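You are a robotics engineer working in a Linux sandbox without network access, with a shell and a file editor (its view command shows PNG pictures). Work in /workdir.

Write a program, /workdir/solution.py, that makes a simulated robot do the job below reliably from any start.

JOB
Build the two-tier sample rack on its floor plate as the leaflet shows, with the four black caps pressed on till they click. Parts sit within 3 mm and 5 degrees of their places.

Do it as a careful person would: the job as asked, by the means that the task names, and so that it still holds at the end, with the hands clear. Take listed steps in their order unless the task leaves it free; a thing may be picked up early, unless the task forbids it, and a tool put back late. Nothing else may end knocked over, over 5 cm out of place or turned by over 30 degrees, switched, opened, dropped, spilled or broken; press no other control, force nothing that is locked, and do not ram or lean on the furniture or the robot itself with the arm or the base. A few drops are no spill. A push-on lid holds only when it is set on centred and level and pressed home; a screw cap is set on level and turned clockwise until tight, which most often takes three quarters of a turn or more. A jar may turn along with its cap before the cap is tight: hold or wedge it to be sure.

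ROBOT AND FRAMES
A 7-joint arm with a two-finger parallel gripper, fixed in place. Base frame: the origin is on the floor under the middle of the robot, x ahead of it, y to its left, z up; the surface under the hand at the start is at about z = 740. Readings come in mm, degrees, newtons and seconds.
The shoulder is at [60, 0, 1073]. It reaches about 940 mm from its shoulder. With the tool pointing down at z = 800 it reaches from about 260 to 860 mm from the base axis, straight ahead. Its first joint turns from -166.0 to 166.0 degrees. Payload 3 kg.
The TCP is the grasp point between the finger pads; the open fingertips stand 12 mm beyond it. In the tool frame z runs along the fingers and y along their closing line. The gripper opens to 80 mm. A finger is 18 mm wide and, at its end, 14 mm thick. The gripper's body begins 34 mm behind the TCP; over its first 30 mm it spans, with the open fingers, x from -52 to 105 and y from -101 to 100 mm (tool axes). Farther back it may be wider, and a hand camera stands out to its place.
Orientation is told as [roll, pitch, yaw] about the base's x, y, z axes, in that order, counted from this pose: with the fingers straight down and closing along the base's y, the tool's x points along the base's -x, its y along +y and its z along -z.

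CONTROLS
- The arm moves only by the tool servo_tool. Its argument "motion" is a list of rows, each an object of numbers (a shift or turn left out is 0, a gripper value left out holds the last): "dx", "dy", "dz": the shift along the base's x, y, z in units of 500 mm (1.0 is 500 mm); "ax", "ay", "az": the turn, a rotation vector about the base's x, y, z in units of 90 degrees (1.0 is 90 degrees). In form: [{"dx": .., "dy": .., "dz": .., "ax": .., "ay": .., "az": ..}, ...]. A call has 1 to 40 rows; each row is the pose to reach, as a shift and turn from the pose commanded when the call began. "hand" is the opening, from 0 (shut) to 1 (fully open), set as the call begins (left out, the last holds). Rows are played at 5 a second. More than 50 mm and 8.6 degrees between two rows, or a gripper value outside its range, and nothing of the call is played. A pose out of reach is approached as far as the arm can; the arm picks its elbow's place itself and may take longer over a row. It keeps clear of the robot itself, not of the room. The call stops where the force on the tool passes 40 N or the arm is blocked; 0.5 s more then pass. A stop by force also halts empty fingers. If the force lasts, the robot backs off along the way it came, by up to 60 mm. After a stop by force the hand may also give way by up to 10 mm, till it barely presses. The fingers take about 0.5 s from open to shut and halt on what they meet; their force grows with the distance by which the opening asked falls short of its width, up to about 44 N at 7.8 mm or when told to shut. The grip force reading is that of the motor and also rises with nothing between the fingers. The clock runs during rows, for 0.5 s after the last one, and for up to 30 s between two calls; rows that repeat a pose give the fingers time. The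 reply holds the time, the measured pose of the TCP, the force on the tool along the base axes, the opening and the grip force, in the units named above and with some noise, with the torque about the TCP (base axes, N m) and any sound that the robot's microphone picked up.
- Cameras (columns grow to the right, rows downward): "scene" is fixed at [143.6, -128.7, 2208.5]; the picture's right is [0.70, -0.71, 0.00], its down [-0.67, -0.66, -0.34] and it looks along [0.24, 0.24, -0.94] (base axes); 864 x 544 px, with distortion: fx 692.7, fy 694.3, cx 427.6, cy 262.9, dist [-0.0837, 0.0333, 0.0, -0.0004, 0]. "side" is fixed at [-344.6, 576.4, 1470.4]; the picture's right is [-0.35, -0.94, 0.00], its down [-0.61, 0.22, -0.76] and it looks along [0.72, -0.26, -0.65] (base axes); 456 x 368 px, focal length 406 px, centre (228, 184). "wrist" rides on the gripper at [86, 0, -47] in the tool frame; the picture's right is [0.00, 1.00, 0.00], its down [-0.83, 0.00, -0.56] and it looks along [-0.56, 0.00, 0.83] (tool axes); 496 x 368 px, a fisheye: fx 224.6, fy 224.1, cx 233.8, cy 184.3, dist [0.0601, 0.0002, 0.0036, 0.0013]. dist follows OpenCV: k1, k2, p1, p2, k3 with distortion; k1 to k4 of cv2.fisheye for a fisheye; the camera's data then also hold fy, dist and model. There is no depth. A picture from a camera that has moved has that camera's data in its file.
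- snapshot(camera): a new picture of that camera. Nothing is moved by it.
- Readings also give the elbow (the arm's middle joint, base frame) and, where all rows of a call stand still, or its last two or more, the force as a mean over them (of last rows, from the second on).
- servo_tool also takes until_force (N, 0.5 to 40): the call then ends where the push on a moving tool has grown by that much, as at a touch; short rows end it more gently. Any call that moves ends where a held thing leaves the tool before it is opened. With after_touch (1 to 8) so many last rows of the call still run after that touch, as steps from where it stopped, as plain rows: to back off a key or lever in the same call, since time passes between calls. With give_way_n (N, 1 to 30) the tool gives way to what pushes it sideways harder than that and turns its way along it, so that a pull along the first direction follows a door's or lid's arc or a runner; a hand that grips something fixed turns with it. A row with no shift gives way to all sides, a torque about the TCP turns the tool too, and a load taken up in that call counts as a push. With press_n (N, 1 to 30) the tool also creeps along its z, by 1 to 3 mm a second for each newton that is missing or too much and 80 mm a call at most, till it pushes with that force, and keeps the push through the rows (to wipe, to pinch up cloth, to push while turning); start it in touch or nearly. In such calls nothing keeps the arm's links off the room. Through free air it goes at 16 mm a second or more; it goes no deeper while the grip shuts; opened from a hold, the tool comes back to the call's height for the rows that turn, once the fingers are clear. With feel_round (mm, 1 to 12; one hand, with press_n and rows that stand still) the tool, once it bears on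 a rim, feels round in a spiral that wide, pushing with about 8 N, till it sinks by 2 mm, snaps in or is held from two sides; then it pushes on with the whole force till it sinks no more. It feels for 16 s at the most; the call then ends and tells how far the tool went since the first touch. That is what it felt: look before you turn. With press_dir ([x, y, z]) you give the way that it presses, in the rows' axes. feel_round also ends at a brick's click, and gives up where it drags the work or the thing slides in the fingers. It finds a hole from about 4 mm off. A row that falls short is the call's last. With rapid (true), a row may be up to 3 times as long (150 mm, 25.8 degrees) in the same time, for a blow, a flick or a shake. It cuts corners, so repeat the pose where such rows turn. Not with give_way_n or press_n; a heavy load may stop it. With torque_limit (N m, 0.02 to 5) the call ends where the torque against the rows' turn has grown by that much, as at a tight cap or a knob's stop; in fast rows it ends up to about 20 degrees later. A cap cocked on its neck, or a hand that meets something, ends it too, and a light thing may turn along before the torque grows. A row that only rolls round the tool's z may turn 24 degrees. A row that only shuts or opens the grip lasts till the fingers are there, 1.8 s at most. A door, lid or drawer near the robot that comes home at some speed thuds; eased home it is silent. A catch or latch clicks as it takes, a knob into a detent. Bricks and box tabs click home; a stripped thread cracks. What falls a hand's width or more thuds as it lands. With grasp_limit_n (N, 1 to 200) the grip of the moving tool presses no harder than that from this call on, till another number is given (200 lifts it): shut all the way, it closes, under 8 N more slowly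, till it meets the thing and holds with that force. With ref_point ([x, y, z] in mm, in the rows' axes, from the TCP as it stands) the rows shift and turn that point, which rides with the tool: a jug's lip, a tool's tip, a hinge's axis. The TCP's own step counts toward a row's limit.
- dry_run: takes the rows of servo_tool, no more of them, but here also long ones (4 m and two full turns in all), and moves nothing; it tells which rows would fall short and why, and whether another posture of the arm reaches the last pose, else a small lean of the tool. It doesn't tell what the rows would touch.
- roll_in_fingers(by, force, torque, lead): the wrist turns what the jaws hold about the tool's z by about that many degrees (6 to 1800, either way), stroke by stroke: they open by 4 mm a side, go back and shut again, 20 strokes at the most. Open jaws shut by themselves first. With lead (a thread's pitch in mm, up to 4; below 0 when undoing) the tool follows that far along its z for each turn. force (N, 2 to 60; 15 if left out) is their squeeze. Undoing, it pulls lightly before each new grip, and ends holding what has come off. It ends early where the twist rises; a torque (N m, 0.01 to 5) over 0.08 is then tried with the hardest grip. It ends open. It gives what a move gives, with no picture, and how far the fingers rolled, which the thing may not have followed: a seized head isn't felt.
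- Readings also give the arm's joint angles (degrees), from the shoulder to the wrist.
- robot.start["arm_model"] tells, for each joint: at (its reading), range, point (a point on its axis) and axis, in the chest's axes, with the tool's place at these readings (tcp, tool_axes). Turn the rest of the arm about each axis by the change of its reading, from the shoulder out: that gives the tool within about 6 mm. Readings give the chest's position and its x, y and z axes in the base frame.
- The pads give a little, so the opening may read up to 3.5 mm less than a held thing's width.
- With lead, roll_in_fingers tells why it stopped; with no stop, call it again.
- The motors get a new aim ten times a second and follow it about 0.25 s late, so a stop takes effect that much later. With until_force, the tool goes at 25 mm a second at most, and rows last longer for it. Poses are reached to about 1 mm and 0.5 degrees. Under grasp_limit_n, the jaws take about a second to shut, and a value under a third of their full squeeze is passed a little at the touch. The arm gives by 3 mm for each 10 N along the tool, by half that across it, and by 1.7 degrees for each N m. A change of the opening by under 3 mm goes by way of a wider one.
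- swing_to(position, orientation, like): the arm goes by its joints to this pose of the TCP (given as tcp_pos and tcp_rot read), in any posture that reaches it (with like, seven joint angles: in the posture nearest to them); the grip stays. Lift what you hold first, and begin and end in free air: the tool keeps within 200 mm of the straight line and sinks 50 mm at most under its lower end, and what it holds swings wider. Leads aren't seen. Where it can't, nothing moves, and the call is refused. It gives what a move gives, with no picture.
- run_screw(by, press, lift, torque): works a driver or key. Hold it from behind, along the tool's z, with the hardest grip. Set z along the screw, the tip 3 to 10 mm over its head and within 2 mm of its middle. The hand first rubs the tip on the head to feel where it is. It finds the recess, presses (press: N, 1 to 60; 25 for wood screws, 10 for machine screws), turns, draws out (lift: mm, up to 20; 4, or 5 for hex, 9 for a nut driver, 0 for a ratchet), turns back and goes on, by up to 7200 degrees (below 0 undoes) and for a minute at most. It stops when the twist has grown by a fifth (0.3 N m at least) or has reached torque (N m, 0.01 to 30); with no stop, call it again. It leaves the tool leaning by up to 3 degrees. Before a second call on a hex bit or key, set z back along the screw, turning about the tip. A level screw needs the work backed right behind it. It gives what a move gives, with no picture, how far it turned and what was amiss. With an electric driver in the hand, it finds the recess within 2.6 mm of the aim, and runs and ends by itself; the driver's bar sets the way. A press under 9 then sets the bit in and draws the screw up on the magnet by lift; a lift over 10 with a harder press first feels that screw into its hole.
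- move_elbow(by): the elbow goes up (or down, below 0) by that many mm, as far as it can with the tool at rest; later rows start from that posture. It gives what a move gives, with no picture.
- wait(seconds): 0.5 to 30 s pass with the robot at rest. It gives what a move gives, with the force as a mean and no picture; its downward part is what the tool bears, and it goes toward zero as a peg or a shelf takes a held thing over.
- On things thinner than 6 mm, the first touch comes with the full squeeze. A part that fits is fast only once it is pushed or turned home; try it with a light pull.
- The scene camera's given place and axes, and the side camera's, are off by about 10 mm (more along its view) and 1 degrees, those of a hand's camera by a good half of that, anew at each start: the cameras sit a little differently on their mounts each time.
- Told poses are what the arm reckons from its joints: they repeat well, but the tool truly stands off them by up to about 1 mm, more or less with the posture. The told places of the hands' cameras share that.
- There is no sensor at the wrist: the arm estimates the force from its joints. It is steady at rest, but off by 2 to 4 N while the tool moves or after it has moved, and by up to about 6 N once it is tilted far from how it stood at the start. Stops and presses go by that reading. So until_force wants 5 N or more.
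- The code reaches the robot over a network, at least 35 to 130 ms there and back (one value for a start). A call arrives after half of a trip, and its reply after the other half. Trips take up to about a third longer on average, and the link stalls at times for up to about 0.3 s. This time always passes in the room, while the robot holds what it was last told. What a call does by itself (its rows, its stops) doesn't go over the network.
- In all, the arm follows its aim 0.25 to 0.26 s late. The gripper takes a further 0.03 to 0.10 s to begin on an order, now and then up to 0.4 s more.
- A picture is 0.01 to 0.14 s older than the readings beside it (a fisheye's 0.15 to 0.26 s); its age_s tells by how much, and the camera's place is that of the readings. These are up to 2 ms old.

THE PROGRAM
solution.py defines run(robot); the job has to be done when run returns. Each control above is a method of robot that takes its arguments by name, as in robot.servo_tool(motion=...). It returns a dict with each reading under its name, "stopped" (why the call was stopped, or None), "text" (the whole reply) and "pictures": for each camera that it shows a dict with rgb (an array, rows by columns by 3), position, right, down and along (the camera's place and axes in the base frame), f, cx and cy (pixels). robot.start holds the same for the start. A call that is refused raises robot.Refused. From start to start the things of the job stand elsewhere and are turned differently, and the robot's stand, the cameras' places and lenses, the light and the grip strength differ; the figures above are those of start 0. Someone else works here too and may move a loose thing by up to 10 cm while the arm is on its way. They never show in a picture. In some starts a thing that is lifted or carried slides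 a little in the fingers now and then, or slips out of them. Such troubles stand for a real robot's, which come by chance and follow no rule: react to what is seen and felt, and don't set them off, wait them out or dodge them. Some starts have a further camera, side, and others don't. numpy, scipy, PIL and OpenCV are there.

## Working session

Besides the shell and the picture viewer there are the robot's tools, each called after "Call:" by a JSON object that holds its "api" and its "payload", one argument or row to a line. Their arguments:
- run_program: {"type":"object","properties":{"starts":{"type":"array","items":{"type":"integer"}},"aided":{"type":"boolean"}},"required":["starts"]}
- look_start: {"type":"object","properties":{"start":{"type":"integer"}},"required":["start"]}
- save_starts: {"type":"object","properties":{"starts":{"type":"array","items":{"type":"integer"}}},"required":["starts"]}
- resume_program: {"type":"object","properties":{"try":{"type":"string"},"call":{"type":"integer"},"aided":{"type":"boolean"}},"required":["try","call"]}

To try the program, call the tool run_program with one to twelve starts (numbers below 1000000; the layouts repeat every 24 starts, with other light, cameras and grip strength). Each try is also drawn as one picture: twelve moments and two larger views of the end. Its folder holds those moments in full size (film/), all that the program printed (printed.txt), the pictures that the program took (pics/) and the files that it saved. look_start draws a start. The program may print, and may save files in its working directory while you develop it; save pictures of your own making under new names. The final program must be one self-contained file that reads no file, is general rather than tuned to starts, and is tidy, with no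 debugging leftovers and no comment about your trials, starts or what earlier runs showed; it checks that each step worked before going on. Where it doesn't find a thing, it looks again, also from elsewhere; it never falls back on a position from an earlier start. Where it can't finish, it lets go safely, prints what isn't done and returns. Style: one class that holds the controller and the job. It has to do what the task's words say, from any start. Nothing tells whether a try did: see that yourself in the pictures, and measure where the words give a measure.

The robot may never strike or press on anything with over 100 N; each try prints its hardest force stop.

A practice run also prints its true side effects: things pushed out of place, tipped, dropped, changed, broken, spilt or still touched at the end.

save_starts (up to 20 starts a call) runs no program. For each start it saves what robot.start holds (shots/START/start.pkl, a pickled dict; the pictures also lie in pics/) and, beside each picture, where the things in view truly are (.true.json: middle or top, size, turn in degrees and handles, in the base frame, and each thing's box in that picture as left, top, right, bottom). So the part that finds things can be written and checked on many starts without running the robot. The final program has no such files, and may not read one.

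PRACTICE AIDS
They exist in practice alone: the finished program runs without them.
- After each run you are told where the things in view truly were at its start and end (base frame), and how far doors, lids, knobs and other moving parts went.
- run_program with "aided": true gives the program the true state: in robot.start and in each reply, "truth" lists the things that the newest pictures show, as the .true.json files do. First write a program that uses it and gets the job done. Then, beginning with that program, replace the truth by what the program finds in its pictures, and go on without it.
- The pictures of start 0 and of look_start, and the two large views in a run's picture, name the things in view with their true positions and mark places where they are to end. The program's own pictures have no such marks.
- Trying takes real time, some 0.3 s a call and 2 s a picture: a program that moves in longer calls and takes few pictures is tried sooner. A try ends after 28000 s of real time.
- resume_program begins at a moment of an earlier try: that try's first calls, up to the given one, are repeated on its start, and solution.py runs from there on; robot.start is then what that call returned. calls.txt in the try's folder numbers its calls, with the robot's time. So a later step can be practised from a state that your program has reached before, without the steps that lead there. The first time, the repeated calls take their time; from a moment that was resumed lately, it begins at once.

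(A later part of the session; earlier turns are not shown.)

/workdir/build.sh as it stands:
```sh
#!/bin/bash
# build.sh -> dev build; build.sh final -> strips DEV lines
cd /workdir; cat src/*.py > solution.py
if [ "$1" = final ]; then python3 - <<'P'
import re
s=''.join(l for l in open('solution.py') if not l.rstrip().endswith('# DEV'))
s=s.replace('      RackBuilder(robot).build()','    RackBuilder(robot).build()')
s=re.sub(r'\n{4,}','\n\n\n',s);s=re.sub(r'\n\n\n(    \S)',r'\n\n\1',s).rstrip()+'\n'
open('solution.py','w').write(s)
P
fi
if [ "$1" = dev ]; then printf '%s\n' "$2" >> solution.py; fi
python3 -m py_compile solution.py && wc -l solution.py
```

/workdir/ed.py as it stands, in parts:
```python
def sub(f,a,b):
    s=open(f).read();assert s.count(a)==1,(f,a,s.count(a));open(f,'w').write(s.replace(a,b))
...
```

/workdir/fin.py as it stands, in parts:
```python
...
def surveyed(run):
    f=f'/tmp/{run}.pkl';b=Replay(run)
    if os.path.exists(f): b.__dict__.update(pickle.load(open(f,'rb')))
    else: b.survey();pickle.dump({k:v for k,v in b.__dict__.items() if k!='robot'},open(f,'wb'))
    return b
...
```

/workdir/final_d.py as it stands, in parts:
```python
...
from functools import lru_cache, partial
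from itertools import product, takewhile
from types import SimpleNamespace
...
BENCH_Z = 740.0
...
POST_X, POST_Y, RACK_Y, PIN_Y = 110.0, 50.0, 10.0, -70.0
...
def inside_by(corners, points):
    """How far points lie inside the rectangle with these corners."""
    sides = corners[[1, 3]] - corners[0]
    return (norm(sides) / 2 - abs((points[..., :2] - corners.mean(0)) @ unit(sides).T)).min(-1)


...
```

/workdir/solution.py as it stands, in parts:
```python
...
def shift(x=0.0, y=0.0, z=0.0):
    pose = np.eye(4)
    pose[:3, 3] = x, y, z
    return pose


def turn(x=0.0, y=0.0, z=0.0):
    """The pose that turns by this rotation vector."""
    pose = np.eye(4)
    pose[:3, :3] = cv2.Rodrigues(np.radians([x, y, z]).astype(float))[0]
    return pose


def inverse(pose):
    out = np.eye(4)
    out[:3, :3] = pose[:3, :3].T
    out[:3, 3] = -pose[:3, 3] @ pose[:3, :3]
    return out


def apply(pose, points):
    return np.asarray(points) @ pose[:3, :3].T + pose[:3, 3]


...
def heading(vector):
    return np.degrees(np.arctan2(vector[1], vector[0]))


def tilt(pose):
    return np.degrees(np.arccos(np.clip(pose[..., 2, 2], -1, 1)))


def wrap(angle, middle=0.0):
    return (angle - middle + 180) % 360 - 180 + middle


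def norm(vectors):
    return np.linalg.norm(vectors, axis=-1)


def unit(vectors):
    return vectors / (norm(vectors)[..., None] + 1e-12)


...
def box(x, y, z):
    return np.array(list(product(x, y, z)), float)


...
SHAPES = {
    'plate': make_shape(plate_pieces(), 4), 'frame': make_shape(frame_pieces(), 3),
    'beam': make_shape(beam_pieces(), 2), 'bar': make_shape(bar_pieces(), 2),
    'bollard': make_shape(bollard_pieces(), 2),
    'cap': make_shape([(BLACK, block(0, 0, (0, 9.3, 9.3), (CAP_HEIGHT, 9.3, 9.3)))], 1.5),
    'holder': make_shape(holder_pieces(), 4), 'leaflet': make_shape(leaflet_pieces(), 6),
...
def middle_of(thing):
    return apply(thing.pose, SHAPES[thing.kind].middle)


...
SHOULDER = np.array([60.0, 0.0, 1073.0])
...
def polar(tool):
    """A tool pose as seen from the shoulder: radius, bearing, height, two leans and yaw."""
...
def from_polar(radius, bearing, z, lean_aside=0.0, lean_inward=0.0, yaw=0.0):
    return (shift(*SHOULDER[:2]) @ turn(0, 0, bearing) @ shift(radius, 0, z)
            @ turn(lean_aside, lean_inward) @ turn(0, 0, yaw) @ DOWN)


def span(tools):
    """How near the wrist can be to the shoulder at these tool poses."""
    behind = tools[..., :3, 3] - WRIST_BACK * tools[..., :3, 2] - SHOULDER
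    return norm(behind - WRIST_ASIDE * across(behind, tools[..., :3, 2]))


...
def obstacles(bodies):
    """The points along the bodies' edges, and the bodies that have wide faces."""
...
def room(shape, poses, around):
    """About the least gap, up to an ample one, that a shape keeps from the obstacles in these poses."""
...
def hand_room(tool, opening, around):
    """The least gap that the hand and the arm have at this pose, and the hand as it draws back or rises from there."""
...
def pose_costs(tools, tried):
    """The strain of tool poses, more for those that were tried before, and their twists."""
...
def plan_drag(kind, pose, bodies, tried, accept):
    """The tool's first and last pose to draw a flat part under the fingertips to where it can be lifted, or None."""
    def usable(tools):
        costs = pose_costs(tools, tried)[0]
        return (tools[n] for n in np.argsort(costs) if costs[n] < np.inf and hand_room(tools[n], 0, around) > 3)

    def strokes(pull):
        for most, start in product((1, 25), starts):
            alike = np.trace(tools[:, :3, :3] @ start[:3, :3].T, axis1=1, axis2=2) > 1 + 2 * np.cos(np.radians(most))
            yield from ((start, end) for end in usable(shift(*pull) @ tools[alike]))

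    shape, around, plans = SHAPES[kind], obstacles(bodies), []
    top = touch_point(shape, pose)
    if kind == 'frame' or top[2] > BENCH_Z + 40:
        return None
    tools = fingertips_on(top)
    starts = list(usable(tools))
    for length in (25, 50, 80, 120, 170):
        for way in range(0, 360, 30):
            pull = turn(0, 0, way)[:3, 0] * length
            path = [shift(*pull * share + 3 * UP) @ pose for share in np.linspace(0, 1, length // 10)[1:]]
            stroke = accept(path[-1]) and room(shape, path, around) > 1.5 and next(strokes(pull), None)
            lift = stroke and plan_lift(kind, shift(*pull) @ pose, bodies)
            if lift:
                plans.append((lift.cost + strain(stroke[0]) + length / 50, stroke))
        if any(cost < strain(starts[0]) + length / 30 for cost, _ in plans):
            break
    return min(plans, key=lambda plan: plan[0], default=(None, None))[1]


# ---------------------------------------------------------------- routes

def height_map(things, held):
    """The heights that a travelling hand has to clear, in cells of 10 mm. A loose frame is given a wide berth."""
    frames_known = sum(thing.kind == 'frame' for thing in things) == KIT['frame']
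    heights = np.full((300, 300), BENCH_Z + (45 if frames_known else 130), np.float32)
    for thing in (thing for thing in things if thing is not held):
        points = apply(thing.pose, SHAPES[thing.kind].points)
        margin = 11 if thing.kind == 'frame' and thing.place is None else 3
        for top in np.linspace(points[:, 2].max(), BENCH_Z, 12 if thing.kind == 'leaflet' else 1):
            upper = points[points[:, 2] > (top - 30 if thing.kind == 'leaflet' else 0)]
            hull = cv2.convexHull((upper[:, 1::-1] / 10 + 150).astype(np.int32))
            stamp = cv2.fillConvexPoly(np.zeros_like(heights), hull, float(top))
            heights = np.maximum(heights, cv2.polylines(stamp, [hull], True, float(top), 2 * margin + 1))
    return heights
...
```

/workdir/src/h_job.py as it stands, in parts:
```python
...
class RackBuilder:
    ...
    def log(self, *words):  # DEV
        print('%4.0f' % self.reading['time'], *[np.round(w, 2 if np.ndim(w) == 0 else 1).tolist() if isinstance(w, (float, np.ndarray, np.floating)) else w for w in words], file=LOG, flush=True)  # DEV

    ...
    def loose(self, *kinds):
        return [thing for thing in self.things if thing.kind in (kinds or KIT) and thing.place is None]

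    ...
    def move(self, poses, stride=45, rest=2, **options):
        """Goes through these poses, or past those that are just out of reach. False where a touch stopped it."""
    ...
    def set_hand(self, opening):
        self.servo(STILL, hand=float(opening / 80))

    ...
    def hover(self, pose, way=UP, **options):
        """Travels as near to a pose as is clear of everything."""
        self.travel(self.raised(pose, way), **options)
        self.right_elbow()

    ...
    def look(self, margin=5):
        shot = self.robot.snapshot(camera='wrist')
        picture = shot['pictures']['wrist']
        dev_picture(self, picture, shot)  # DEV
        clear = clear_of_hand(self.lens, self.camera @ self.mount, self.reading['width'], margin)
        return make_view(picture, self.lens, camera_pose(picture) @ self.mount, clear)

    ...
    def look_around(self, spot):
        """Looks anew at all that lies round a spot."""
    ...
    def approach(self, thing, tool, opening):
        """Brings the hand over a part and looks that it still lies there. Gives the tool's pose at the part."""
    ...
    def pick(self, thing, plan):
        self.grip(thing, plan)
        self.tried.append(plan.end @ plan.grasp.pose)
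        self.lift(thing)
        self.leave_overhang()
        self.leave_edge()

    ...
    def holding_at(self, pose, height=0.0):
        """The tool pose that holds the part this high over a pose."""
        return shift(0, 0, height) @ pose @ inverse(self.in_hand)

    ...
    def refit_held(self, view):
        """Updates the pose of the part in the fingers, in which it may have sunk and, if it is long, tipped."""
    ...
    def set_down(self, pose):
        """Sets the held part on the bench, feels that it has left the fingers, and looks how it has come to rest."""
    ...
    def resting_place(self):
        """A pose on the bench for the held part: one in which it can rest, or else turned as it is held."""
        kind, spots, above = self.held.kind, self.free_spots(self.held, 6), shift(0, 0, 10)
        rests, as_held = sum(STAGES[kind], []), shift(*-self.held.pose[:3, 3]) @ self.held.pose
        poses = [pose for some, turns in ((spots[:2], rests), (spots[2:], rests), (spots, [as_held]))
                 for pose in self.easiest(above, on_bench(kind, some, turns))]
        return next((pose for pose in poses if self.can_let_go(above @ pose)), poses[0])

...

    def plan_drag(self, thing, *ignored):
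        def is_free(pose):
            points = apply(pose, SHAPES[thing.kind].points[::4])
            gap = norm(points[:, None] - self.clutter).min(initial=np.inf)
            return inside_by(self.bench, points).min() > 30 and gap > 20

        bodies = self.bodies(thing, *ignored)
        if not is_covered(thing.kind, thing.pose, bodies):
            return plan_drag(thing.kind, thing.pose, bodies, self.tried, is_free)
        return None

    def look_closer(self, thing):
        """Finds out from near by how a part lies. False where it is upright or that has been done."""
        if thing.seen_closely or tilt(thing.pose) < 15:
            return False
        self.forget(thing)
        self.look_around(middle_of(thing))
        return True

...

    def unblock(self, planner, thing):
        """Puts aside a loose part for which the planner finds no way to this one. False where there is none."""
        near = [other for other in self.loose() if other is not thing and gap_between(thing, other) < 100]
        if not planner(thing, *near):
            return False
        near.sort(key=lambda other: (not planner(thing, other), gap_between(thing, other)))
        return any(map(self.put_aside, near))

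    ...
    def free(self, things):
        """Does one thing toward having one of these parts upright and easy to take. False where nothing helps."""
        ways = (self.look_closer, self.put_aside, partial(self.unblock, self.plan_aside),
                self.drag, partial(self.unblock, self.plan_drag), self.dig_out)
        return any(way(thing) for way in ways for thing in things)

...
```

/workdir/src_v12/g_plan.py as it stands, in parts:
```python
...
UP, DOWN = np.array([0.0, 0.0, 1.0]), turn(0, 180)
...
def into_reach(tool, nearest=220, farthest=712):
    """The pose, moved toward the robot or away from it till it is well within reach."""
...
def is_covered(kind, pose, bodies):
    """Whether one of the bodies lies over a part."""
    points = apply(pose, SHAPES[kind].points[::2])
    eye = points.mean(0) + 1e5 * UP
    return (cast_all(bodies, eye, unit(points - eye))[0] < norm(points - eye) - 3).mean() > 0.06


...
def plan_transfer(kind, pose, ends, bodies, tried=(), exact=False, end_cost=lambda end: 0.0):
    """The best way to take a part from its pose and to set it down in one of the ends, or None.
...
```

```bash
cd /workdir && sed -n '/^def block/,/^def rod/p;/^def beam_pieces/,/^def bollard_pieces/p;/^def hand_shape/,/^# ---/p' solution.py; sed -n '/    def approach/,/    def pick/p' solution.py; sed -n '/    def get_at/,/^    def [a-z]/p' solution.py; grep -n "DEV" src/*.py | cut -c1-150 | head -30; awk '$2>85 && $2<135' runs/045_start1047/calls.txt | head -40; ls runs/045_start1047/film; python3 - <<'P'
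import cv2,glob,numpy as np
fs=sorted(glob.glob('/workdir/runs/045_start1047/film/*'))[:6]
ims=[cv2.imread(f)[120:400,480:760] for f in fs]
cv2.imwrite('/workdir/v/a.png',np.vstack([np.hstack(ims[:3]),np.hstack(ims[3:])]))
P
```

```text
def block(x, y, *sections):
    """Corners of a stack of rectangles (z, half x, half y) centred on x, y."""
    return np.array([(x + i * half_x, y + j * half_y, z) for z, half_x, half_y in sections
                     for i in (-1, 1) for j in (-1, 1)], float)


def box(x, y, z):
    return np.array(list(product(x, y, z)), float)


def rod(x, y, *sections, sides=20):
def beam_pieces():
    ribs = [slot * SLOT_PITCH + side for slot in (-1, 0, 1) for side in (-17, 17)]
    return [(ORANGE, block(0, 0, (0, 97, 5), (3, 99.7, 6), (18, 99.7, 6)))] + [
        (ORANGE, block(x, 0, (17.5, 3.2, 5.9), (23, 0.7, 3.5))) for x in ribs]


def bar_pieces():
    """A bar has a skin on each face, in the order of BAR_FACES. Its end walls count as part of its underside."""
    skins = [box((-13, 13), (-56, 56), (15.8, 16))]
    skins += [box((12.5 * side, 13 * side), (-42, 42), (0.2, 15.8)) for side in (-1, 1)]
    skins += [box((-13, 13), (-42, 42), (0, 0.2))]
    for side in (-1, 1):
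        skins += [box((-13, 13), (42 * side, 56 * side), (13.3, 13.5)),
                  box((-13, 13), (41.8 * side, 42.1 * side), (0.1, 13.4))]
    return [(GREY, skin) for skin in skins] + [(STEEL, box((-12.4, 12.4), (-55.9, 55.9), (13.5, 15.8))),
                                               (STEEL, box((-12.5, 12.5), (-41.9, 41.9), (0.2, 13.5)))]


def bollard_pieces():
def hand_shape(opening):
    """The gripper and its camera in the tool frame."""
    pieces = [block(0, 0, (-34, 18, 101), (-70, 28, 104), (-100, 32, 104)), box((-52, -20), (-14, 14), (-100, -38)),
              box((72, 106), (-14, 14), (-75, -42)), box((0, 100), (-8, 8), (-125, -62)),
              box((-25, 25), (-90, 90), (-160, -100)), rod(0, 0, (-100, 50), (-290, 60), sides=8)]
    for side in (-1, 1):
        inner = side * opening / 2
        pieces += [box((-9, 9), (inner, inner + side * 14.5), (-7, 12)),
                   np.vstack([box((-9, 9), (inner + side * 9, inner + side * 15), [-7]),
                              box((-11, 11), (inner + side * 9, inner + side * 26.5), (-34, -26))])]
    return make_shape([(STEEL, piece) for piece in pieces], 6)


# ---------------------------------------------------------------- pictures
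    def approach(self, thing, tool, opening):
        """Brings the hand over a part and looks that it still lies there. Gives the tool's pose at the part."""
        on_part, over = inverse(thing.pose) @ tool, into_reach(tool @ shift(0, 0, -HOVER), 190)
        trusted, thing.seen_closely = thing.seen_closely, False
        self.focus = middle_of(thing)
        self.tried.append(tool)
        self.hover(over, -tool[:3, 2], hand=float(opening / 80))
        if not is_near(self.tool, over, 25, 5) and not self.move([over], 5, until_force=10):
            raise RuntimeError(f'the hand met something over a {thing.kind}')
        views = [self.look()]
        if not (self.refit(views, thing) if thing.place is None else self.refit_rack(views)) and not trusted:
            raise RuntimeError(f'a {thing.kind} is not where it was')
        if hand_room(thing.pose @ on_part, opening, obstacles(self.bodies(thing))) < 0.5:
            raise RuntimeError(f'there is no room beside a {thing.kind}')
        return thing.pose @ on_part

    def grip(self, thing, plan):
        tool = self.approach(thing, plan.tool, plan.opening)
        way = [into_reach(tool @ shift(0, 0, -RUN_IN), 178, 717), tool @ shift(0, 0, -25), tool]
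        if not self.move(way, 5, until_force=10) or not is_near(self.tool, tool, 3, 2):
            raise RuntimeError(f'the fingers did not get round a {thing.kind}')
        self.set_hand(0)
        if not -3.5 < self.reading['width'] - plan.grasp.width < 2:
            self.set_hand(plan.opening)
            self.forget(thing)
            raise RuntimeError(f'the fingers missed a {thing.kind}')
        self.held, self.grasp, self.grip_width = thing, plan.grasp, self.reading['width']
        self.in_hand = shift(*apply(inverse(self.tool), tool[:3, 3]) * (1, 0, 1)) @ inverse(plan.grasp.pose)
        thing.pose = self.tool @ self.in_hand

    def pick(self, thing, plan):
    def get_at(self, kind, things):
        """Does one thing toward having one of these parts, or another of their kind, ready to take."""
        if self.free(things):
            return
        if things and not self.missing()[kind]:
            self.focus, self.tried = middle_of(things[0]), []
            self.forget(things[0])
            raise RuntimeError(f'no {kind} can be got at')
        self.comb_bench(kind)

    def sort_frames(self):
src/f_find.py:316:                    find.log.append((kind, [round(float(rating(result)), 2)], result[0][:3, 3].round().tolist()))  # DEV
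src/f_find.py:327:find.log = []  # DEV
src/h_job.py:56:    def log(self, *words):  # DEV
src/h_job.py:57:        print('%4.0f' % self.reading['time'], *[np.round(w, 2 if np.ndim(w) == 0 else 1).tolist() if isinstance(w, (float, np.ndarray,
src/h_job.py:123:        dev_reading(self)  # DEV
src/h_job.py:173:        dev_drop(self, route(self.tool, goal, height_map(self.things, self.held), self.carried()))  # DEV
src/h_job.py:196:            self.log('swung', aside, 'to', (self.reading['elbow'] - SHOULDER) @ unit(np.cross(UP, arm.wrist)), self.reading['joint an
src/h_job.py:203:        dev_picture(self, picture, shot)  # DEV
src/h_job.py:246:        self.log('mount', self.mount[:3, 3], turn_between(np.eye(4), self.mount), 'plate', self.plate.pose[:3, 3], heading(self.plate
src/h_job.py:265:                    if self.clutter is not None or tilt(pose) > 15: self.log('found', kind, pose[:3, 3], tilt(pose), 'rack', self.rac
src/h_job.py:266:        self.log('missing', dict(self.missing()))  # DEV
src/h_job.py:281:                self.log('FLIPPED', quality, tilt(pose))  # DEV
src/h_job.py:283:        if len(views) == 1 or quality < SURE[thing.kind]: self.log('refit', thing.kind, thing.place, pose[:3, 3], 'by', pose_gap(thin
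src/h_job.py:295:        self.log('rack by', apply(move @ guess, self.plate.pose[:3, 3]) - self.plate.pose[:3, 3], heading((move @ guess)[:3, 0]), 'q'
src/h_job.py:304:        if len(views) > 1: self.log('plate q', quality)  # DEV
src/h_job.py:376:        self.log('PICK', thing.kind, 'tilt', tilt(thing.pose), polar(plan.tool), 'grasp', plan.grasp.pose[:3, 3], 'open', plan.openin
src/h_job.py:382:        self.log('width', self.reading['width'], 'off', apply(inverse(tool), self.tool[:3, 3]), self.reading['contact_force'])  # DEV
src/h_job.py:419:            self.log('OVERHANG', headroom(0 * UP), pull, headroom(pull))  # DEV
src/h_job.py:439:        self.log('edge', inside_by(self.bench, middle_of(self.held)), pull is not None and (pull.round().tolist(), round(gain(pull)))
src/h_job.py:476:            self.log('FAR DOWN', quality, far_down[1], pose_gap(self.held.kind, pose, far_down[0]))  # DEV
src/h_job.py:478:        change = inverse(self.tool) @ pose @ inverse(self.in_hand)  # DEV
src/h_job.py:479:        self.log('in hand by', change[:3, 3], turn_between(np.eye(4), change), 'q', quality)  # DEV
src/h_job.py:489:            self.log('hold', expected, quality, pose_gap(self.held.kind, pose, self.held.pose))  # DEV
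src/h_job.py:499:        before = self.tool  # DEV
src/h_job.py:501:        self.log('  crept', (self.tool - before)[:3, 3])  # DEV
src/h_job.py:512:        self.log('set down at', height, self.reading['contact_force'], 'tilt', tilt(pose), polar(self.tool))  # DEV
src/h_job.py:551:            self.log('seat', (inverse(target) @ self.held.pose)[:3, 3], self.reading['contact_force'])  # DEV
src/h_job.py:554:                self.log('pushed', (inverse(target) @ self.held.pose)[:3, 3], self.reading['contact_force'])  # DEV
src/h_job.py:557:                self.log('felt', (inverse(target) @ self.held.pose)[:3, 3], self.reading['contact_force'])  # DEV
src/h_job.py:570:        self.log('centre', error)  # DEV
39 88.8 s servo_tool
40 90.4 s servo_tool
41 97.2 s servo_tool
42 98.7 s servo_tool
43 102.5 s servo_tool
44 104.0 s swing_to
45 104.0 s snapshot
46 107.3 s servo_tool
47 107.3 s snapshot
48 109.2 s servo_tool
49 109.2 s snapshot
50 112.5 s servo_tool
51 112.5 s snapshot
52 115.8 s servo_tool
53 117.6 s swing_to
54 117.6 s snapshot
55 134.6 s servo_tool
00_0s.png
01_36s.png
02_102s.png
03_181s.png
04_256s.png
05_359s.png
06_500s.png
07_699s.png
08_926s.png
09_1160s.png
10_1366s.png
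11_1528s.png
```

View /workdir/v/a.png

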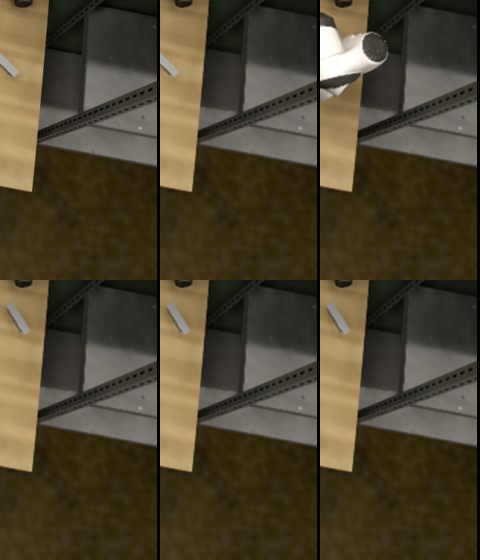

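```bash
cd /workdir && sed -n '/# --* moving/,/    def hover/p' solution.py; grep -ln "def plan_drag" src/*.py; python3 - <<'P'
from ed import *
import glob
f=[f for f in glob.glob('src/*.py') if '\ndef plan_drag' in open(f).read()][0]
sub(f,'''    return min(plans, key=lambda plan: plan[0], default=(None, None))[1]
''','''    return min(plans, key=lambda plan: plan[0], default=(None, None))[1]


def plan_tow(pose, bodies, tried):
    """The tool's pose to pinch the near lip of a bar with the very fingertips, and the pull from there, or None."""
    lip, far_lip = sorted(apply(pose, box([0], (-56, 56), [14.7])), key=lambda point: norm(point - SHOULDER))
    outward, around = unit((far_lip - lip) * (1, 1, 0)), obstacles(bodies)
    pull, askew = shift(*-40 * outward), wrap(heading(lip - SHOULDER) - heading(outward))
    if room(SHAPES['bar'], [shift(0, 0, 3) @ pull @ pose], around) > 1.5:
        for bite, inward in product((14, 12, 10, 8, 6, 4), (-43, -48)):
            tool = from_polar(0, heading(outward) + np.clip(askew, -8, 8), 0, 0, inward)
            tool = shift(*lip + bite * outward - apply(tool, (0, 0, 12))) @ tool
            tools = np.array([tool, pull @ tool])
            if pose_costs(tools, tried)[0].max() < np.inf and all(hand_room(at, 44, around) > 3 for at in tools):
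                return tool, pull
    return None
''')
sub('src/h_job.py','''    def look_closer(self, thing):''','''    def plan_tow(self, thing, *ignored):
        bodies = self.bodies(thing, *ignored)
        if thing.kind == 'bar' and tilt(thing.pose) < 15 and norm(middle_of(thing) - SHOULDER) > 940:
            return plan_tow(thing.pose, bodies, self.tried)
        return None

    def look_closer(self, thing):''')
sub('src/h_job.py','''    def unblock(self, planner, thing):''','''    def tow(self, thing):
        """Draws a bar nearer by its end, where no more of it is in reach. False where that can't be done."""
        plan = self.plan_tow(thing)
        if not plan:
            return False
        start, pull = plan
        tool = self.approach(thing, start, 44)
        if not self.move([tool @ shift(0, 0, -25), tool], 5, until_force=10):
            raise RuntimeError('the fingers did not get round the end of a bar')
        self.set_hand(0)
        self.log('TOW', (self.tool - tool)[:3, 3], self.reading['width'])  # DEV
        with suppress(RuntimeError):
            if self.reading['width'] > 20 and self.move([pull @ self.tool], 5, 0, until_force=10):
                thing.pose = pull @ thing.pose
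        self.set_hand(44)
        self.move([self.tool @ shift(0, 0, -40)], 10, 0)
        self.look_around(middle_of(thing))
        return True

    def unblock(self, planner, thing):''')
sub('src/h_job.py','''                self.drag, partial(self.unblock, self.plan_drag), self.dig_out)''','''                self.drag, partial(self.unblock, self.plan_drag),
                self.tow, partial(self.unblock, self.plan_tow), self.dig_out)''')
P
./build.sh; tail -60 solution.py; sed -n '/    def __init__/,/# ---/p' solution.py
cat > t_tow.py <<'P'
from solution import *
import time
bodies=[(SHAPES['plate'],shift(537,-109,740)@turn(0,0,-95))]
for r,yaw in ((0,38),(4,38),(-10,38),(0,46),(6,46),(-10,25),(-10,20)):
    u=unit(np.array([685,-653,0]))
    pose=shift(*np.array([745,-653,740])+r*u)@turn(0,0,yaw)
    t=time.time();p=plan_tow(pose,bodies,[])
    print(r,yaw,p and (polar(p[0]).round(1),span(p[0]).round(1),apply(inverse(pose)@p[0],(0,0,12)).round(1)), bool(plan_drag('bar',pose,bodies,[],lambda p:True)))
for yaw in (128,):
  for r in range(-40,5,5):
    pose=shift(*np.array([745,-653,740])+r*u)@turn(0,0,yaw)
    print(yaw,r,bool(plan_tow(pose,bodies,[])),bool(plan_drag('bar',pose,bodies,[],lambda p:True)))
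P
python3 t_tow.py
```

```text
    # ------------------------------------------------------------ moving

    @property
    def tool(self):
        return tool_pose(self.reading)

    def note(self, reading):
        """Takes in the robot's reply, and checks that a held part is still there."""
        way = np.subtract(reading['tcp_pos'], self.reading['tcp_pos'])
        self.reading = reading
        self.clicked |= 'snap' in reading['text'].partition('heard')[2]
        if self.held:
            self.held.pose = self.tool @ self.in_hand
            if reading['width'] < self.grip_width - 5:
                lost, self.held = self.held, None
                self.forget(lost)
                self.focus, self.tried = (middle_of(lost) - unit(way) * min(norm(way), 110)) * (1, 1, 0), []
                raise RuntimeError(f'a {lost.kind} slipped out of the fingers')

    def servo(self, steps, **options):
        """Plays rows, each a shift and a turn from where the tool is."""
        rows = [dict(zip(ROW_KEYS, map(float, np.divide(step, (500, 500, 500, 90, 90, 90))))) for step in steps]
        self.note(self.robot.servo_tool(motion=rows, **options))

    def move(self, poses, stride=45, rest=2, **options):
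        """Goes through these poses, or past those that are just out of reach. False where a touch stopped it."""
        shortfalls = 0
        while poses:
            start = self.tool
            poses = spaced(start, poses, stride)
            batch = list(takewhile(lambda pose: norm(turn_between(start, pose)) < 150, poses[:38]))
            batch += batch[-1:] * rest * (len(batch) == len(poses))
            self.servo([np.r_[pose[:3, 3] - start[:3, 3], turn_between(start, pose)] for pose in batch], **options)
            if self.reading['stopped']:
                return False
            short_row = re.search(r'out of reach.*?row (\d+)', self.reading['text'])
            if short_row and not is_near(self.tool, batch[-1], 3, 2):
                batch, shortfalls = batch[:int(short_row[1])], shortfalls + 1
                if shortfalls > 6 or not is_near(self.tool, batch[-1], 25, 8):
                    self.tried += self.tried[-1:]
                    raise RuntimeError('a pose was out of reach')
            poses = poses[len(batch):]
        return True

    def set_hand(self, opening):
        self.servo(STILL, hand=float(opening / 80))

    def carried(self):
        """Points of the open hand and of what it holds, in the tool frame."""
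        points = hand_shape(80).points[::3]
        return np.vstack([points, apply(self.in_hand, SHAPES[self.held.kind].points[::3])]) if self.held else points

    def raised(self, pose, way=UP):
        """The pose, moved this way till it is clear of everything, and brought within reach."""
        heights, carried = height_map(self.things, self.held), self.carried()
        for _ in range(2):
            pose = shift(*way * lift_needed(heights, into_reach(pose), carried) / way[2]) @ pose
        return into_reach(shift(0, 0, lift_needed(heights, into_reach(pose), carried)) @ pose)

    def travel(self, goal, **options):
        if not self.move(route(self.tool, goal, height_map(self.things, self.held), self.carried()), **options):
            self.focus = self.tool[:3, 3]
            raise RuntimeError('the hand was stopped on its way')

    def hover(self, pose, way=UP, **options):
src/g_plan.py
src/h_job.py
2278 solution.py
        self.review(self.look_at_rack(), self.built(), self.rack_middle())
        self.adopt()
        return not self.open_places()

    def build(self):
        fewest, troubled = len(PLACES), False
        while self.patience > 0:
            try:
                if troubled:
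                    self.recover()
                if self.work():
                    print('The rack is built.')
                    return
                troubled, self.patience = False, self.patience - 1
            except Exception as setback:
                print(f'Setback: {setback}.')
                self.log('TROUBLE', str(setback), '' if type(setback) is RuntimeError else 'BUG ' + traceback.format_exc())  # DEV
                troubled, self.patience = True, self.patience - SETBACK
            if len(self.open_places()) < fewest:
                fewest, self.patience = len(self.open_places()), PATIENCE
            if len(PLACES) - fewest >= DEV.until or self.reading['time'] > DEV.limit: break  # DEV
        with suppress(Exception):
            self.clear_hand()
        left = Counter(PLACES[number][0] for number in self.open_places())
        print('Not done:', ', '.join(f'{count} x {kind}' for kind, count in left.items()) or 'the last check')


def run(robot):
    try:  # DEV
      dev_setup()  # DEV
      RackBuilder(robot).build()
    finally:  # DEV
      dev_save()  # DEV


import pickle, sys, traceback  # DEV
LOG = open('log.txt', 'w') if 'dev' not in sys.modules else sys.stdout  # DEV
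RECORD = []  # DEV
DEV = SimpleNamespace(drop=0.0, lean=45, at=(0.15, 1.0), rng=None, last=None, mode='', kinds=KIT, most=99, until=99, limit=5000)  # DEV
def dev_setup(): pass  # DEV
def dev_reading(self):  # DEV
    usual = ('time', 'tcp_', 'contact_', 'torque', 'width', 'finger_', 'joint', 'elbow', 'chest', 'mean', 'truth')  # DEV
    for line in self.reading['text'].split('\n'):  # DEV
        if 'heard' in line or not line.startswith(usual) and 'changed by as much' not in line: self.log('  >>', line[:230], self.reading['tcp_pos'], self.reading['width'])  # DEV
def dev_picture(self, picture, shot):  # DEV
    if 'heard' in shot.get('text', ''): self.log('  >> in shot', shot['text'][:200])  # DEV
    RECORD.append(dict(picture={**picture, 'rgb': cv2.imencode('.png', picture['rgb'])[1]}, mount=self.mount, tool=self.tool, width=self.reading['width'], time=self.reading['time'], bench=self.bench, clutter=self.clutter, tone=self.lens.bench, held=[t is self.held for t in self.things], things=[(t.kind, t.pose, t.place) for t in self.things], truth=shot.get('truth'), more=[(t.latches, list(t.caps)) for t in self.things]))  # DEV
    print('#%d' % (len(RECORD) - 1), end=' ', file=LOG)  # DEV
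def dev_drop(self, way):  # DEV
    DEV.rng = DEV.rng or np.random.default_rng(int(abs(self.mount[0, 3]) * 1e4) + int(self.robot.start['pictures']['wrist']['rgb'].sum()))  # DEV
    if not self.held or self.held.kind not in DEV.kinds or DEV.last == len(self.open_places()) or DEV.most <= 0 or norm(way[-1][:2, 3] - self.plate.pose[:2, 3]) > 150: return  # DEV
    DEV.last = len(self.open_places())  # DEV
    if DEV.rng.random() > DEV.drop: return  # DEV
    DEV.most -= 1  # DEV
    way = spaced(self.tool, way, 10); k = int(DEV.rng.uniform(*DEV.at) * len(way))  # DEV
    self.move(way[:max(k, 1)], rest=0); self.log('INJECTED DROP', self.held.kind, apply(inverse(self.plate.pose), self.tool[:3, 3]))  # DEV
    leans = [nudge(self.tool, np.r_[0, 0, 65, unit(DEV.rng.normal(size=2)) * DEV.lean, 0], self.tool[:3, 3]) for _ in range(30)]  # DEV
    self.move([shift(0, 0, 65) @ self.tool] + [p for p in leans if strain(p) < 2.2][:1], rest=0)  # DEV
    self.servo([(0, 0, 0, 0, 0, 0)] * 2, hand=float(self.grip_width + 25) / 80); self.set_hand(0)  # DEV
def dev_save(): pickle.dump(RECORD, open('record.pkl', 'wb'))  # DEV
    def __init__(self, robot):
        self.robot, self.reading = robot, robot.start
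        picture = robot.start['pictures']['wrist']
        self.lens, self.mount = make_lens(picture), np.eye(4)
        self.camera = inverse(self.tool) @ camera_pose(picture)
        self.things, self.lost = [], [make_thing(kind, np.eye(4)) for kind in Counter(KIT).elements()]
        self.plate, self.holder, self.bench, self.clutter = None, None, None, None
        self.held, self.grasp, self.in_hand, self.grip_width = None, None, None, 0.0
        self.focus, self.tried, self.rounds, self.clicked, self.patience = None, [], 0, False, PATIENCE
        self.tiers_to_true = set(TIER_ENDS)

    def log(self, *words):  # DEV
        print('%4.0f' % self.reading['time'], *[np.round(w, 2 if np.ndim(w) == 0 else 1).tolist() if isinstance(w, (float, np.ndarray, np.floating)) else w for w in words], file=LOG, flush=True)  # DEV

    # ------------------------------------------------------------ what is known
0 38 None False
4 38 None False
-10 38 None False
0 46 None False
6 46 None False
-10 25 None False
-10 20 None False
128 -40 False False
128 -35 False False
128 -30 False False
128 -25 False False
128 -20 False False
128 -15 False False
128 -10 False False
128 -5 False False
128 0 False False
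```

```bash
cd /workdir && cp src_v12/*.py src/ && sed -n '/^def frame_pieces/,/^def beam_pieces/p' src/*.py; sed -n '/    def hover/,/    def right_elbow/p;/    def pick/,/    def insert/p' src/h_job.py | cut -c1-160; sed -n '/    def look_around/,/^    def [a-k]/p' src/h_job.py | head -40
```

```text
def frame_pieces():
    """An end frame stands on z = 0 with its posts along y and its pockets toward +x."""
    brace = apply(shift(0, 0, 56) @ turn(-60.7), rod(0, 0, (-47, 2.5), (47, 2.5), sides=6))
    pieces = [(BLUE, brace)] + [(BLUE, box((-6, 6), (-42, 42), z)) for z in ((16.5, 30.5), (82, RAIL_TOP))]
    for y in (-POST_Y, POST_Y):
        pieces += [(BLUE, block(0, y, (0, 8.8, 8.8), (TIER, 8.8, 8.8))), spigot(0, y, TIER),
                   (BLUE, box((8.5, 22), (y - 9.5, y + 9.5), (65, POCKET_FLOOR)))]
        pieces += [(BLUE, box((8.5, 22), (y + 7 * side, y + 9.5 * side), (67, 79))) for side in (-1, 1)]
    return pieces


def beam_pieces():
    def hover(self, pose, way=UP, **options):
        """Travels as near to a pose as is clear of everything."""
        self.travel(self.raised(pose, way), **options)
        self.right_elbow()

    def right_elbow(self):
    def pick(self, thing, plan):
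        self.grip(thing, plan)
        self.tried.append(plan.end @ plan.grasp.pose)
        self.lift(thing)
        self.leave_overhang()
        self.leave_edge()

    def lift(self, thing):
        """Lifts the part in the hand. A beam leaves the rack sideways, as its ends would catch under the caps."""
        in_pockets = thing.kind == 'beam' and thing.place is not None
        thing.place, self.clicked = None, False
        if in_pockets:
            self.move([shift(0, 0, POCKET_PLAY) @ self.tool], 5)
            self.move([shift(*20 * unit((middle_of(thing) - self.rack_middle())[:2])) @ self.tool], 5)
        if not self.move([shift(0, 0, 25) @ self.tool], 8, 0):
            raise RuntimeError(f'a {thing.kind} is caught')

    def leave_overhang(self):
        """Draws a lifted part a little aside where it would catch under another thing on its way up."""
        def headroom(pull):
            steps = np.array([shift(*pull + height * UP) for height in range(0, 220, 8)] + [shift(*pull / 2)])
            return min(room(SHAPES[self.held.kind], steps @ self.held.pose, around),
                       hand_room(steps[0] @ self.tool, self.grip_width, around))

        around = obstacles(self.bodies(self.held))
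        if headroom(0 * UP) < 1:
            pulls = [turn(0, 0, way)[:3, 0] * length for way in range(0, 360, 45) for length in (6, 12, 20)]
            pull = max(pulls, key=lambda pull: min(headroom(pull), 6) - norm(pull) / 10)
            self.log('OVERHANG', headroom(0 * UP), pull, headroom(pull))  # DEV
            if headroom(pull) > 2:
                self.move([shift(*pull) @ self.tool], 5, until_force=10)

    def leave_edge(self):
        """Brings a part that was lifted near the bench's edge in over the bench, as far as there is room."""
        def gain(pull):
            before, after = np.minimum(inside_by(self.bench, middle_of(self.held) + [0 * pull, pull]), 130)
            return after - before - norm(pull[:2]) / 4

        def has_room(pull):
            steps = np.array([shift(*pull * share) for share in np.linspace(0.1, 1, 10)])
            return (strain(steps[-1] @ self.tool) < np.inf
                    and room(SHAPES[self.held.kind], steps @ self.held.pose, around) > 8
                    and all(hand_room(tool, self.grip_width, around) > 8 for tool in steps[1::2] @ self.tool))

        around = obstacles(self.bodies(self.held))
        around.points = np.vstack([around.points] + [self.clutter + height * UP for height in (15, 30, 45)])
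        pulls = [apply(turn(0, 0, way), (length, 0, 30)) for way in range(0, 360, 30) for length in (40, 80, 120)]
        pull = next(filter(has_room, sorted((pull for pull in pulls if gain(pull) > 20), key=gain, reverse=True)), None)
        self.log('edge', inside_by(self.bench, middle_of(self.held)), pull is not None and (pull.round().tolist(), round(gain(pull))))  # DEV
        if pull is not None and not self.move([shift(*pull) @ self.tool], 25, 0):
            raise RuntimeError('the hand was stopped on its way')

    def holding_at(self, pose, height=0.0):
        """The tool pose that holds the part this high over a pose."""
        return shift(0, 0, height) @ pose @ inverse(self.in_hand)

    def easiest(self, base, places):
        """Those places, given on this base, to which the arm can bring the held part; the easiest first."""
        tools = np.array([self.holding_at(base @ place) for place in places])
        costs, twists = pose_costs(tools, ())
        costs += abs(twists - posture(self.tool).twist) / 400 + tilt(np.array(places)) / 15
        return [places[number] for number in np.argsort(costs) if costs[number] < np.inf]

    def can_let_go(self, pose):
        """Whether the hand has room to open when it holds the part in this pose."""
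        return hand_room(self.holding_at(pose), self.grip_width + RELEASE, obstacles(self.bodies(self.held))) > 2

    def height_over(self, pose):
        return self.held.pose[2, 3] - pose[2, 3]

    def fit_held(self, view, changes, slack):
        """The best fit of the held part, starting from each of these changes of its pose in the hand."""
        fits = [fit([view], SHAPES[self.held.kind], self.tool @ change @ self.in_hand, slack, self.bodies(self.held),
                    (12, 12, 8, 5, 3, 2), self.tool[:3, :3], self.tool[:3, 3]) for change in changes]
        return max(fits, key=lambda result: result[1])

    def refit_held(self, view):
        """Updates the pose of the part in the fingers, in which it may have sunk and, if it is long, tipped."""
        long = self.held.kind in ('frame', 'beam')
        slack, pitches = (0.05, 0.3, 3, 0.05, 3 if long else 0.05, 0.3), [0]
        if long and not self.grasp.exact:
            slack, pitches = (2, 1, 2, 1, 3, 1), [0, -12, 12]
        pose, quality = self.fit_held(view, [turn(0, pitch) for pitch in pitches], slack)
        far_down = self.fit_held(view, [shift(0, 0, 6), shift(0, 0, 12)], slack)
        if far_down[1] > max(0.45, quality + 0.1):
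            self.log('FAR DOWN', quality, far_down[1], pose_gap(self.held.kind, pose, far_down[0]))  # DEV
            pose, quality = far_down
        change = inverse(self.tool) @ pose @ inverse(self.in_hand)  # DEV
        self.log('in hand by', change[:3, 3], turn_between(np.eye(4), change), 'q', quality)  # DEV
        if quality > 0.3:
            self.held.pose, self.in_hand = pose, inverse(self.tool) @ pose

    def check_hold(self, view):
        """Checks that a long part is held by its middle: it may have been moved along its length before the grip."""
        slack, steps = (3, 0.3, 3, 0.05, 1, 0.3), int(SHAPES[self.held.kind].corners[:, :2].max() / 10)
        expected = self.fit_held(view, [np.eye(4)], slack)[1]
        if steps > 1 and expected < 0.65:
            pose, quality = self.fit_held(view, [shift(10 * step) for step in range(-steps, steps + 1)], slack)
            self.log('hold', expected, quality, pose_gap(self.held.kind, pose, self.held.pose))  # DEV
            if quality > max(0.55, expected + 0.15) and pose_gap(self.held.kind, pose, self.held.pose) > 8:
                self.held.pose, self.in_hand = pose, inverse(self.tool) @ pose
                raise RuntimeError(f'a {self.held.kind} is held off its middle')

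    def let_go(self):
        """Takes the push off the part, opens the fingers a little and draws them back."""
        if self.reading['contact_force'][2] > 6:
            self.servo([(0, 0, min(3, 0.3 * (self.reading['contact_force'][2] - 4)), 0, 0, 0)])
        thing, self.held = self.held, None
        before = self.tool  # DEV
        self.set_hand(self.grip_width + RELEASE)
        self.log('  crept', (self.tool - before)[:3, 3])  # DEV
        self.move([self.tool @ shift(0, 0, -30), into_reach(self.tool @ shift(0, 0, -70), 190)], 15)
        return thing

    def set_down(self, pose):
        """Sets the held part on the bench, feels that it has left the fingers, and looks how it has come to rest."""
        self.hover(self.holding_at(pose, 40))
        self.refit_held(self.look(2))
        self.move([self.holding_at(pose, 30), self.holding_at(pose, 9)], 5, 0, until_force=8)
        self.move([self.holding_at(pose, -4)], 1.5, 0, until_force=6)
        height = self.height_over(pose)
        self.log('set down at', height, self.reading['contact_force'], 'tilt', tilt(pose), polar(self.tool))  # DEV
        self.held.pose = settled(self.held.kind, pose)
        self.in_hand = inverse(self.tool) @ self.held.pose
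        thing = self.let_go()
        self.set_hand(0)
        if self.reading['width'] > self.grip_width - 4:
            self.held = thing
            raise RuntimeError(f'a {thing.kind} clings to a finger')
        if tilt(pose) > 20 or height > FELT_HOME or not self.refit([self.look()], thing):
            self.look_around(middle_of(thing))

    def line_up(self, host, place):
        """Holds the part exactly over a place on the plate or on a loose frame. Gives the last view of it."""
        for _ in range(3):
            view, before = self.look(2), self.tool
            self.refit_held(view)
            self.check_hold(view)
            if not (self.refit_rack([view]) if host is self.plate else self.refit([view], host) or host.seen_closely):
                raise RuntimeError(f'a {host.kind} is not where it was')
            self.move([self.holding_at(host.pose @ place, CLEAR[self.held.kind])], 10)
            if is_near(self.tool, before, 2.5, 1.5):
                break
        return view

    def enter(self, host, place, depth=-5.0):
        """Lowers the held part into its guides, to this height over home, and gives the view that it was aimed by.

        On the rack, a part that sticks is pushed a little harder, and from the second go on it feels for its guides.
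        """
        def sticks():
            return host is self.plate and FELT_HOME < self.height_over(target) < ENTRY[kind]

        kind, heights = self.held.kind, []
        self.travel(self.holding_at(host.pose @ place, CLEAR[kind]))
        self.focus = middle_of(self.held)
        for again in (False, True, True):
            view, target = self.line_up(host, place), host.pose @ place
            if self.move([self.holding_at(target, ENTRY[kind])], 5, until_force=8):
                self.move([self.holding_at(target, depth)], 2, 0, until_force=9 if host is self.plate else 5)
            self.log('seat', (inverse(target) @ self.held.pose)[:3, 3], self.reading['contact_force'])  # DEV
            if sticks() and kind != 'beam':
                self.move([self.holding_at(target, depth)], 2, 0, until_force=11)
                self.log('pushed', (inverse(target) @ self.held.pose)[:3, 3], self.reading['contact_force'])  # DEV
            if sticks() and again:
                self.servo(STILL, press_n=12, feel_round=4, press_dir=[0, 0, -1])
                self.log('felt', (inverse(target) @ self.held.pose)[:3, 3], self.reading['contact_force'])  # DEV
            heights.append(self.height_over(target))
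            if heights[-1] < max(FELT_HOME if again else SEEN_HOME, depth + 3) or self.clicked:
                return view
            self.move([shift(0, 0, CLEAR[kind] - heights[-1]) @ self.tool], 8)
        if kind in ('cap', 'bollard') and min(heights) > SPIGOT_HEIGHT - 3:
            self.in_hand = upside_down(kind, self.in_hand)
            raise RuntimeError(f'a {kind} seems to be upside down')
        raise RuntimeError(f'a {kind} did not go home')

    def slide_to(self, target):
        """Shifts the seated part toward a pose, within the play of its guides."""
        error = (target - self.held.pose)[:2, 3]
        self.log('centre', error)  # DEV
        if norm(error) < SEEN_HOME:
            aim = shift(*unit(error) * min(norm(error), 2), 0.5) @ self.tool
            for _ in range(3):
                self.move([aim])
                self.log('  rest', (aim - self.tool)[:3, 3])  # DEV
                if norm((aim - self.tool)[:2, 3]) < 0.35:
                    break
            self.log('centred', (target - self.held.pose)[:3, 3], self.reading['contact_force'])  # DEV

    def insert(self, place):
    def look_around(self, spot):
        """Looks anew at all that lies round a spot."""
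        def near(things):
            return [thing for thing in things if norm((middle_of(thing) - spot)[:2]) < 200]

        spot, turned = np.r_[spot[:2], np.clip(spot[2], BENCH_Z + 10, BENCH_Z + 140)], 22 * self.next_round()
        stations = [(-85, 62, 280), (0, 80, 260), (0, 55, 280), (85, 62, 280), (165, 70, 270)]
        views = self.look_at(spot, [(side + turned, slope, reach) for side, slope, reach in stations])
        self.review(views, near(self.loose() + self.built()), spot)
        for thing in near(self.loose()):
            thing.seen_closely = True

    def search(self, spot):
        """Looks for the parts that are missing: round this spot, and then all over the bench."""
        if self.missing():
            self.look_around(spot)
        if self.missing():
            self.find_missing(self.overview(self.plate.pose[:3, 3]), self.plate.pose[:3, 3], 720, 148)

    def comb_bench(self, kind):
```

```bash
cd /workdir && python3 - <<'P'
from ed import *
sub('src/g_plan.py','''    return min(plans, key=lambda plan: plan[0], default=(None, None))[1]
''','''    return min(plans, key=lambda plan: plan[0], default=(None, None))[1]


def rake_strokes(shape, pose, bodies, accept):
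    """Pulls that draw a part toward the robot, each with the poses of a frame that has one foot behind the part."""
    middle, around, part = apply(pose, shape.middle) * (1, 1, 0), obstacles(bodies), obstacles([(shape, pose)])
    bearing = heading(middle - SHOULDER)
    for length, way in product((120, 80, 40), (0, -25, 25)):
        line = shift(*middle) @ turn(0, 0, bearing + way)
        pull, points = -length * line[:3, 0], apply(inverse(line) @ pose, shape.points)
        steps = np.array([shift(*pull * share) for share in np.linspace(0, 1, length // 10)])
        if accept(steps[-1] @ pose) and room(shape, steps[1:] @ shift(0, 0, 3) @ pose, around) > 1.5:
            foot = apply(line, (points[abs(points[:, 1]) < 14, 0].max() + 19, 0, BENCH_Z + 7))
            frames = [shift(*foot) @ turn(0, 0, bearing + yaw) @ shift(-POST_Y) @ turn(0, 0, side)
                      for yaw, side in product((0, -25, 25), (-90, 90))]
            frames = [frame for frame in frames
                      if min(room(SHAPES['frame'], [frame], part), room(SHAPES['frame'], steps @ frame, around)) > 3]
            if frames:
                yield pull, frames
''')
sub('src/h_job.py','''    def plan_drag(self, thing, *ignored):
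        def is_free(pose):
            points = apply(pose, SHAPES[thing.kind].points[::4])
            gap = norm(points[:, None] - self.clutter).min(initial=np.inf)
            return inside_by(self.bench, points).min() > 30 and gap > 20

        bodies = self.bodies(thing, *ignored)
        if not is_covered(thing.kind, thing.pose, bodies):
            return plan_drag(thing.kind, thing.pose, bodies, self.tried, is_free)
        return None
''','''    def may_lie(self, kind, pose):
        """Whether a part in this pose is well on the bench and away from what is not of the job."""
        points = apply(pose, SHAPES[kind].points[::4])
        gap = norm(points[:, None] - self.clutter).min(initial=np.inf)
        return inside_by(self.bench, points).min() > 30 and gap > 20

    def plan_drag(self, thing, *ignored):
        bodies = self.bodies(thing, *ignored)
        if not is_covered(thing.kind, thing.pose, bodies):
            return plan_drag(thing.kind, thing.pose, bodies, self.tried, partial(self.may_lie, thing.kind))
        return None

    def plan_rake(self, thing, *ignored):
        """A loose frame, its transfer to behind a part that is too far off for the fingers, and the pull, or None."""
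        if thing.kind == 'frame' or norm(middle_of(thing) - SHOULDER) < 940:
            return None
        frames = [frame for frame in self.loose('frame') if not is_covered('frame', frame.pose, self.bodies(frame))]
        bodies, accept = self.bodies(thing, *ignored), partial(self.may_lie, thing.kind)
        for pull, ends in islice(rake_strokes(SHAPES[thing.kind], thing.pose, bodies, accept), 3):
            plans = [(frame, plan_transfer('frame', frame.pose, ends, self.bodies(frame, *ignored), self.tried))
                     for frame in frames]
            for frame, plan in sorted((pair for pair in plans if pair[1]), key=lambda pair: pair[1].cost):
                if hand_room(shift(*pull) @ plan.end @ plan.grasp.pose, plan.grasp.width, obstacles(bodies)) > 3:
                    return frame, plan, pull
        return None
''')
sub('src/h_job.py','''    def unblock(self, planner, thing):''','''    def rake(self, thing):
        """Draws a part into reach with the foot of a frame. False where that can't be done."""
        found = self.plan_rake(thing)
        if not found:
            return False
        frame, plan, pull = found
        self.pick(frame, plan)
        self.focus = middle_of(thing)
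        self.hover(self.holding_at(plan.end, 40))
        self.refit_held(self.look(2))
        way = [into_reach(self.holding_at(plan.end, 45), 178, 717), self.holding_at(plan.end)]
        if not self.move(way, 5, until_force=8):
            raise RuntimeError(f'a frame did not get behind a {thing.kind}')
        before = self.tool[:2, 3]
        self.move([shift(*pull) @ self.tool], 5, until_force=12)
        self.log('RAKED', pull, self.tool[:2, 3] - before, self.reading['contact_force'])  # DEV
        thing.pose = shift(*self.tool[:2, 3] - before) @ thing.pose
        self.move([shift(*-6 * unit(pull) + height * UP) @ self.tool for height in (0, 45)], 10, 0)
        self.set_down(self.resting_place())
        self.look_around(middle_of(thing))
        return True

    def unblock(self, planner, thing):''')
sub('src/h_job.py','''                self.drag, partial(self.unblock, self.plan_drag), self.dig_out)''','''                self.drag, partial(self.unblock, self.plan_drag),
                self.rake, partial(self.unblock, self.plan_rake), self.dig_out)''')
import glob
for f in glob.glob('src/*.py'):
    if 'import product, takewhile' in open(f).read(): sub(f,'import product, takewhile','import islice, product, takewhile')
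P
./build.sh
cat > t_rake.py <<'P'
from fin import *
import time
b=surveyed('045_start1047')
bar=max(b.loose('bar'),key=lambda t:norm(middle_of(t)-SHOULDER))
print(bar.pose[:3,3],heading(bar.pose[:3,0]),[round(tilt(f.pose)) for f in b.loose('frame')])
u=unit(np.array([685,-653,0]))
for r,yaw in ((0,128),(20,128),(0,46),(0,90),(0,10),(-30,128)):
    bar.pose=shift(*np.array([745,-653,740])+r*u)@turn(0,0,yaw)
    t=time.time();p=b.plan_rake(bar)
    print(r,yaw,round(time.time()-t,1),p and (p[0].pose[:3,3].round(),round(tilt(p[0].pose)),p[1].grasp.pose[:3,3].round(),polar(p[1].end@p[1].grasp.pose).round(),span(p[1].end@p[1].grasp.pose).round(),round(p[1].cost,1),p[2].round()))
P
timeout 300 python3 t_rake.py | tail -8
```

```text
2293 solution.py
   0 missing {}
[ 655.51 -617.27  740.  ] 143.34373460196096 [9, 0, 0, 0]
0 128 9.3 (array([504., 159., 749.]), 9, array([ 0., 50., 94.]), array([891., -46., 841.,  21., -40.,  28.]), np.float64(704.0), np.float64(5.1), array([-87.,  83.,  -0.]))
20 128 0.2 (array([504., 159., 749.]), 9, array([ 0., 58., 96.]), array([903., -47., 843.,  21., -40.,  28.]), np.float64(716.0), np.float64(5.2), array([-87.,  83.,  -0.]))
0 46 0.2 (array([504., 159., 749.]), 9, array([ 0., 54., 92.]), array([911., -42., 839.,  -2., -45.,  -2.]), np.float64(716.0), np.float64(6.2), array([-114.,   38.,   -0.]))
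0 90 0.2 (array([504., 159., 749.]), 9, array([ 0., 54., 98.]), array([912., -42., 845.,  -2., -45.,  -2.]), np.float64(715.0), np.float64(6.2), array([-114.,   38.,   -0.]))
0 10 0.3 (array([504., 159., 749.]), 9, array([ 0., 50., 94.]), array([894., -45., 841.,  20., -40.,  27.]), np.float64(706.0), np.float64(5.1), array([-114.,   38.,   -0.]))
-30 128 0.3 (array([504., 159., 749.]), 9, array([ 0., 50., 94.]), array([866., -45., 841.,  13., -27.,  27.]), np.float64(699.0), np.float64(3.2), array([-114.,   38.,   -0.]))
```

```bash
cd /workdir && ./build.sh dev 'DEV.until=1'; cat lg.sh
```

```text
2294 solution.py
#!/bin/bash
# lg.sh RUNPREFIX : the notable lines of each try
for d in runs/$1*; do echo "== $d t=$(sed 's/#[0-9]* //g' $d/log.txt | awk 'NF{t=$1}END{print t}') snaps=$(grep -c 'heard: snap' $d/log.txt) latch=$(grep LATCH $d/log.txt | sed 's/.*LATCH //' | awk '{printf "%s%s ",$1,($2=="True"?"!":"")}') $(tail -1 $d/printed.txt | cut -c1-150)"; grep -E "TROUBLE|FAR DOWN|>>|felt|aside|DRAG|found|INJECT|missing \{'" $d/log.txt | grep -v "row 1 (row 1\|None None\|heard: snap\|stops so far\|the tool went since\|it sank and\|left the tool\|heard: thud"| sed "s,; the commanded pose is now the measured one,," | sed -E 's/(#[0-9]+ )+(#[0-9]+ )/\2/; s/([0-9]{2})\.[0-9]+/\1/g' | cut -c1-${W:-150} | head -${N:-14}; done
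```

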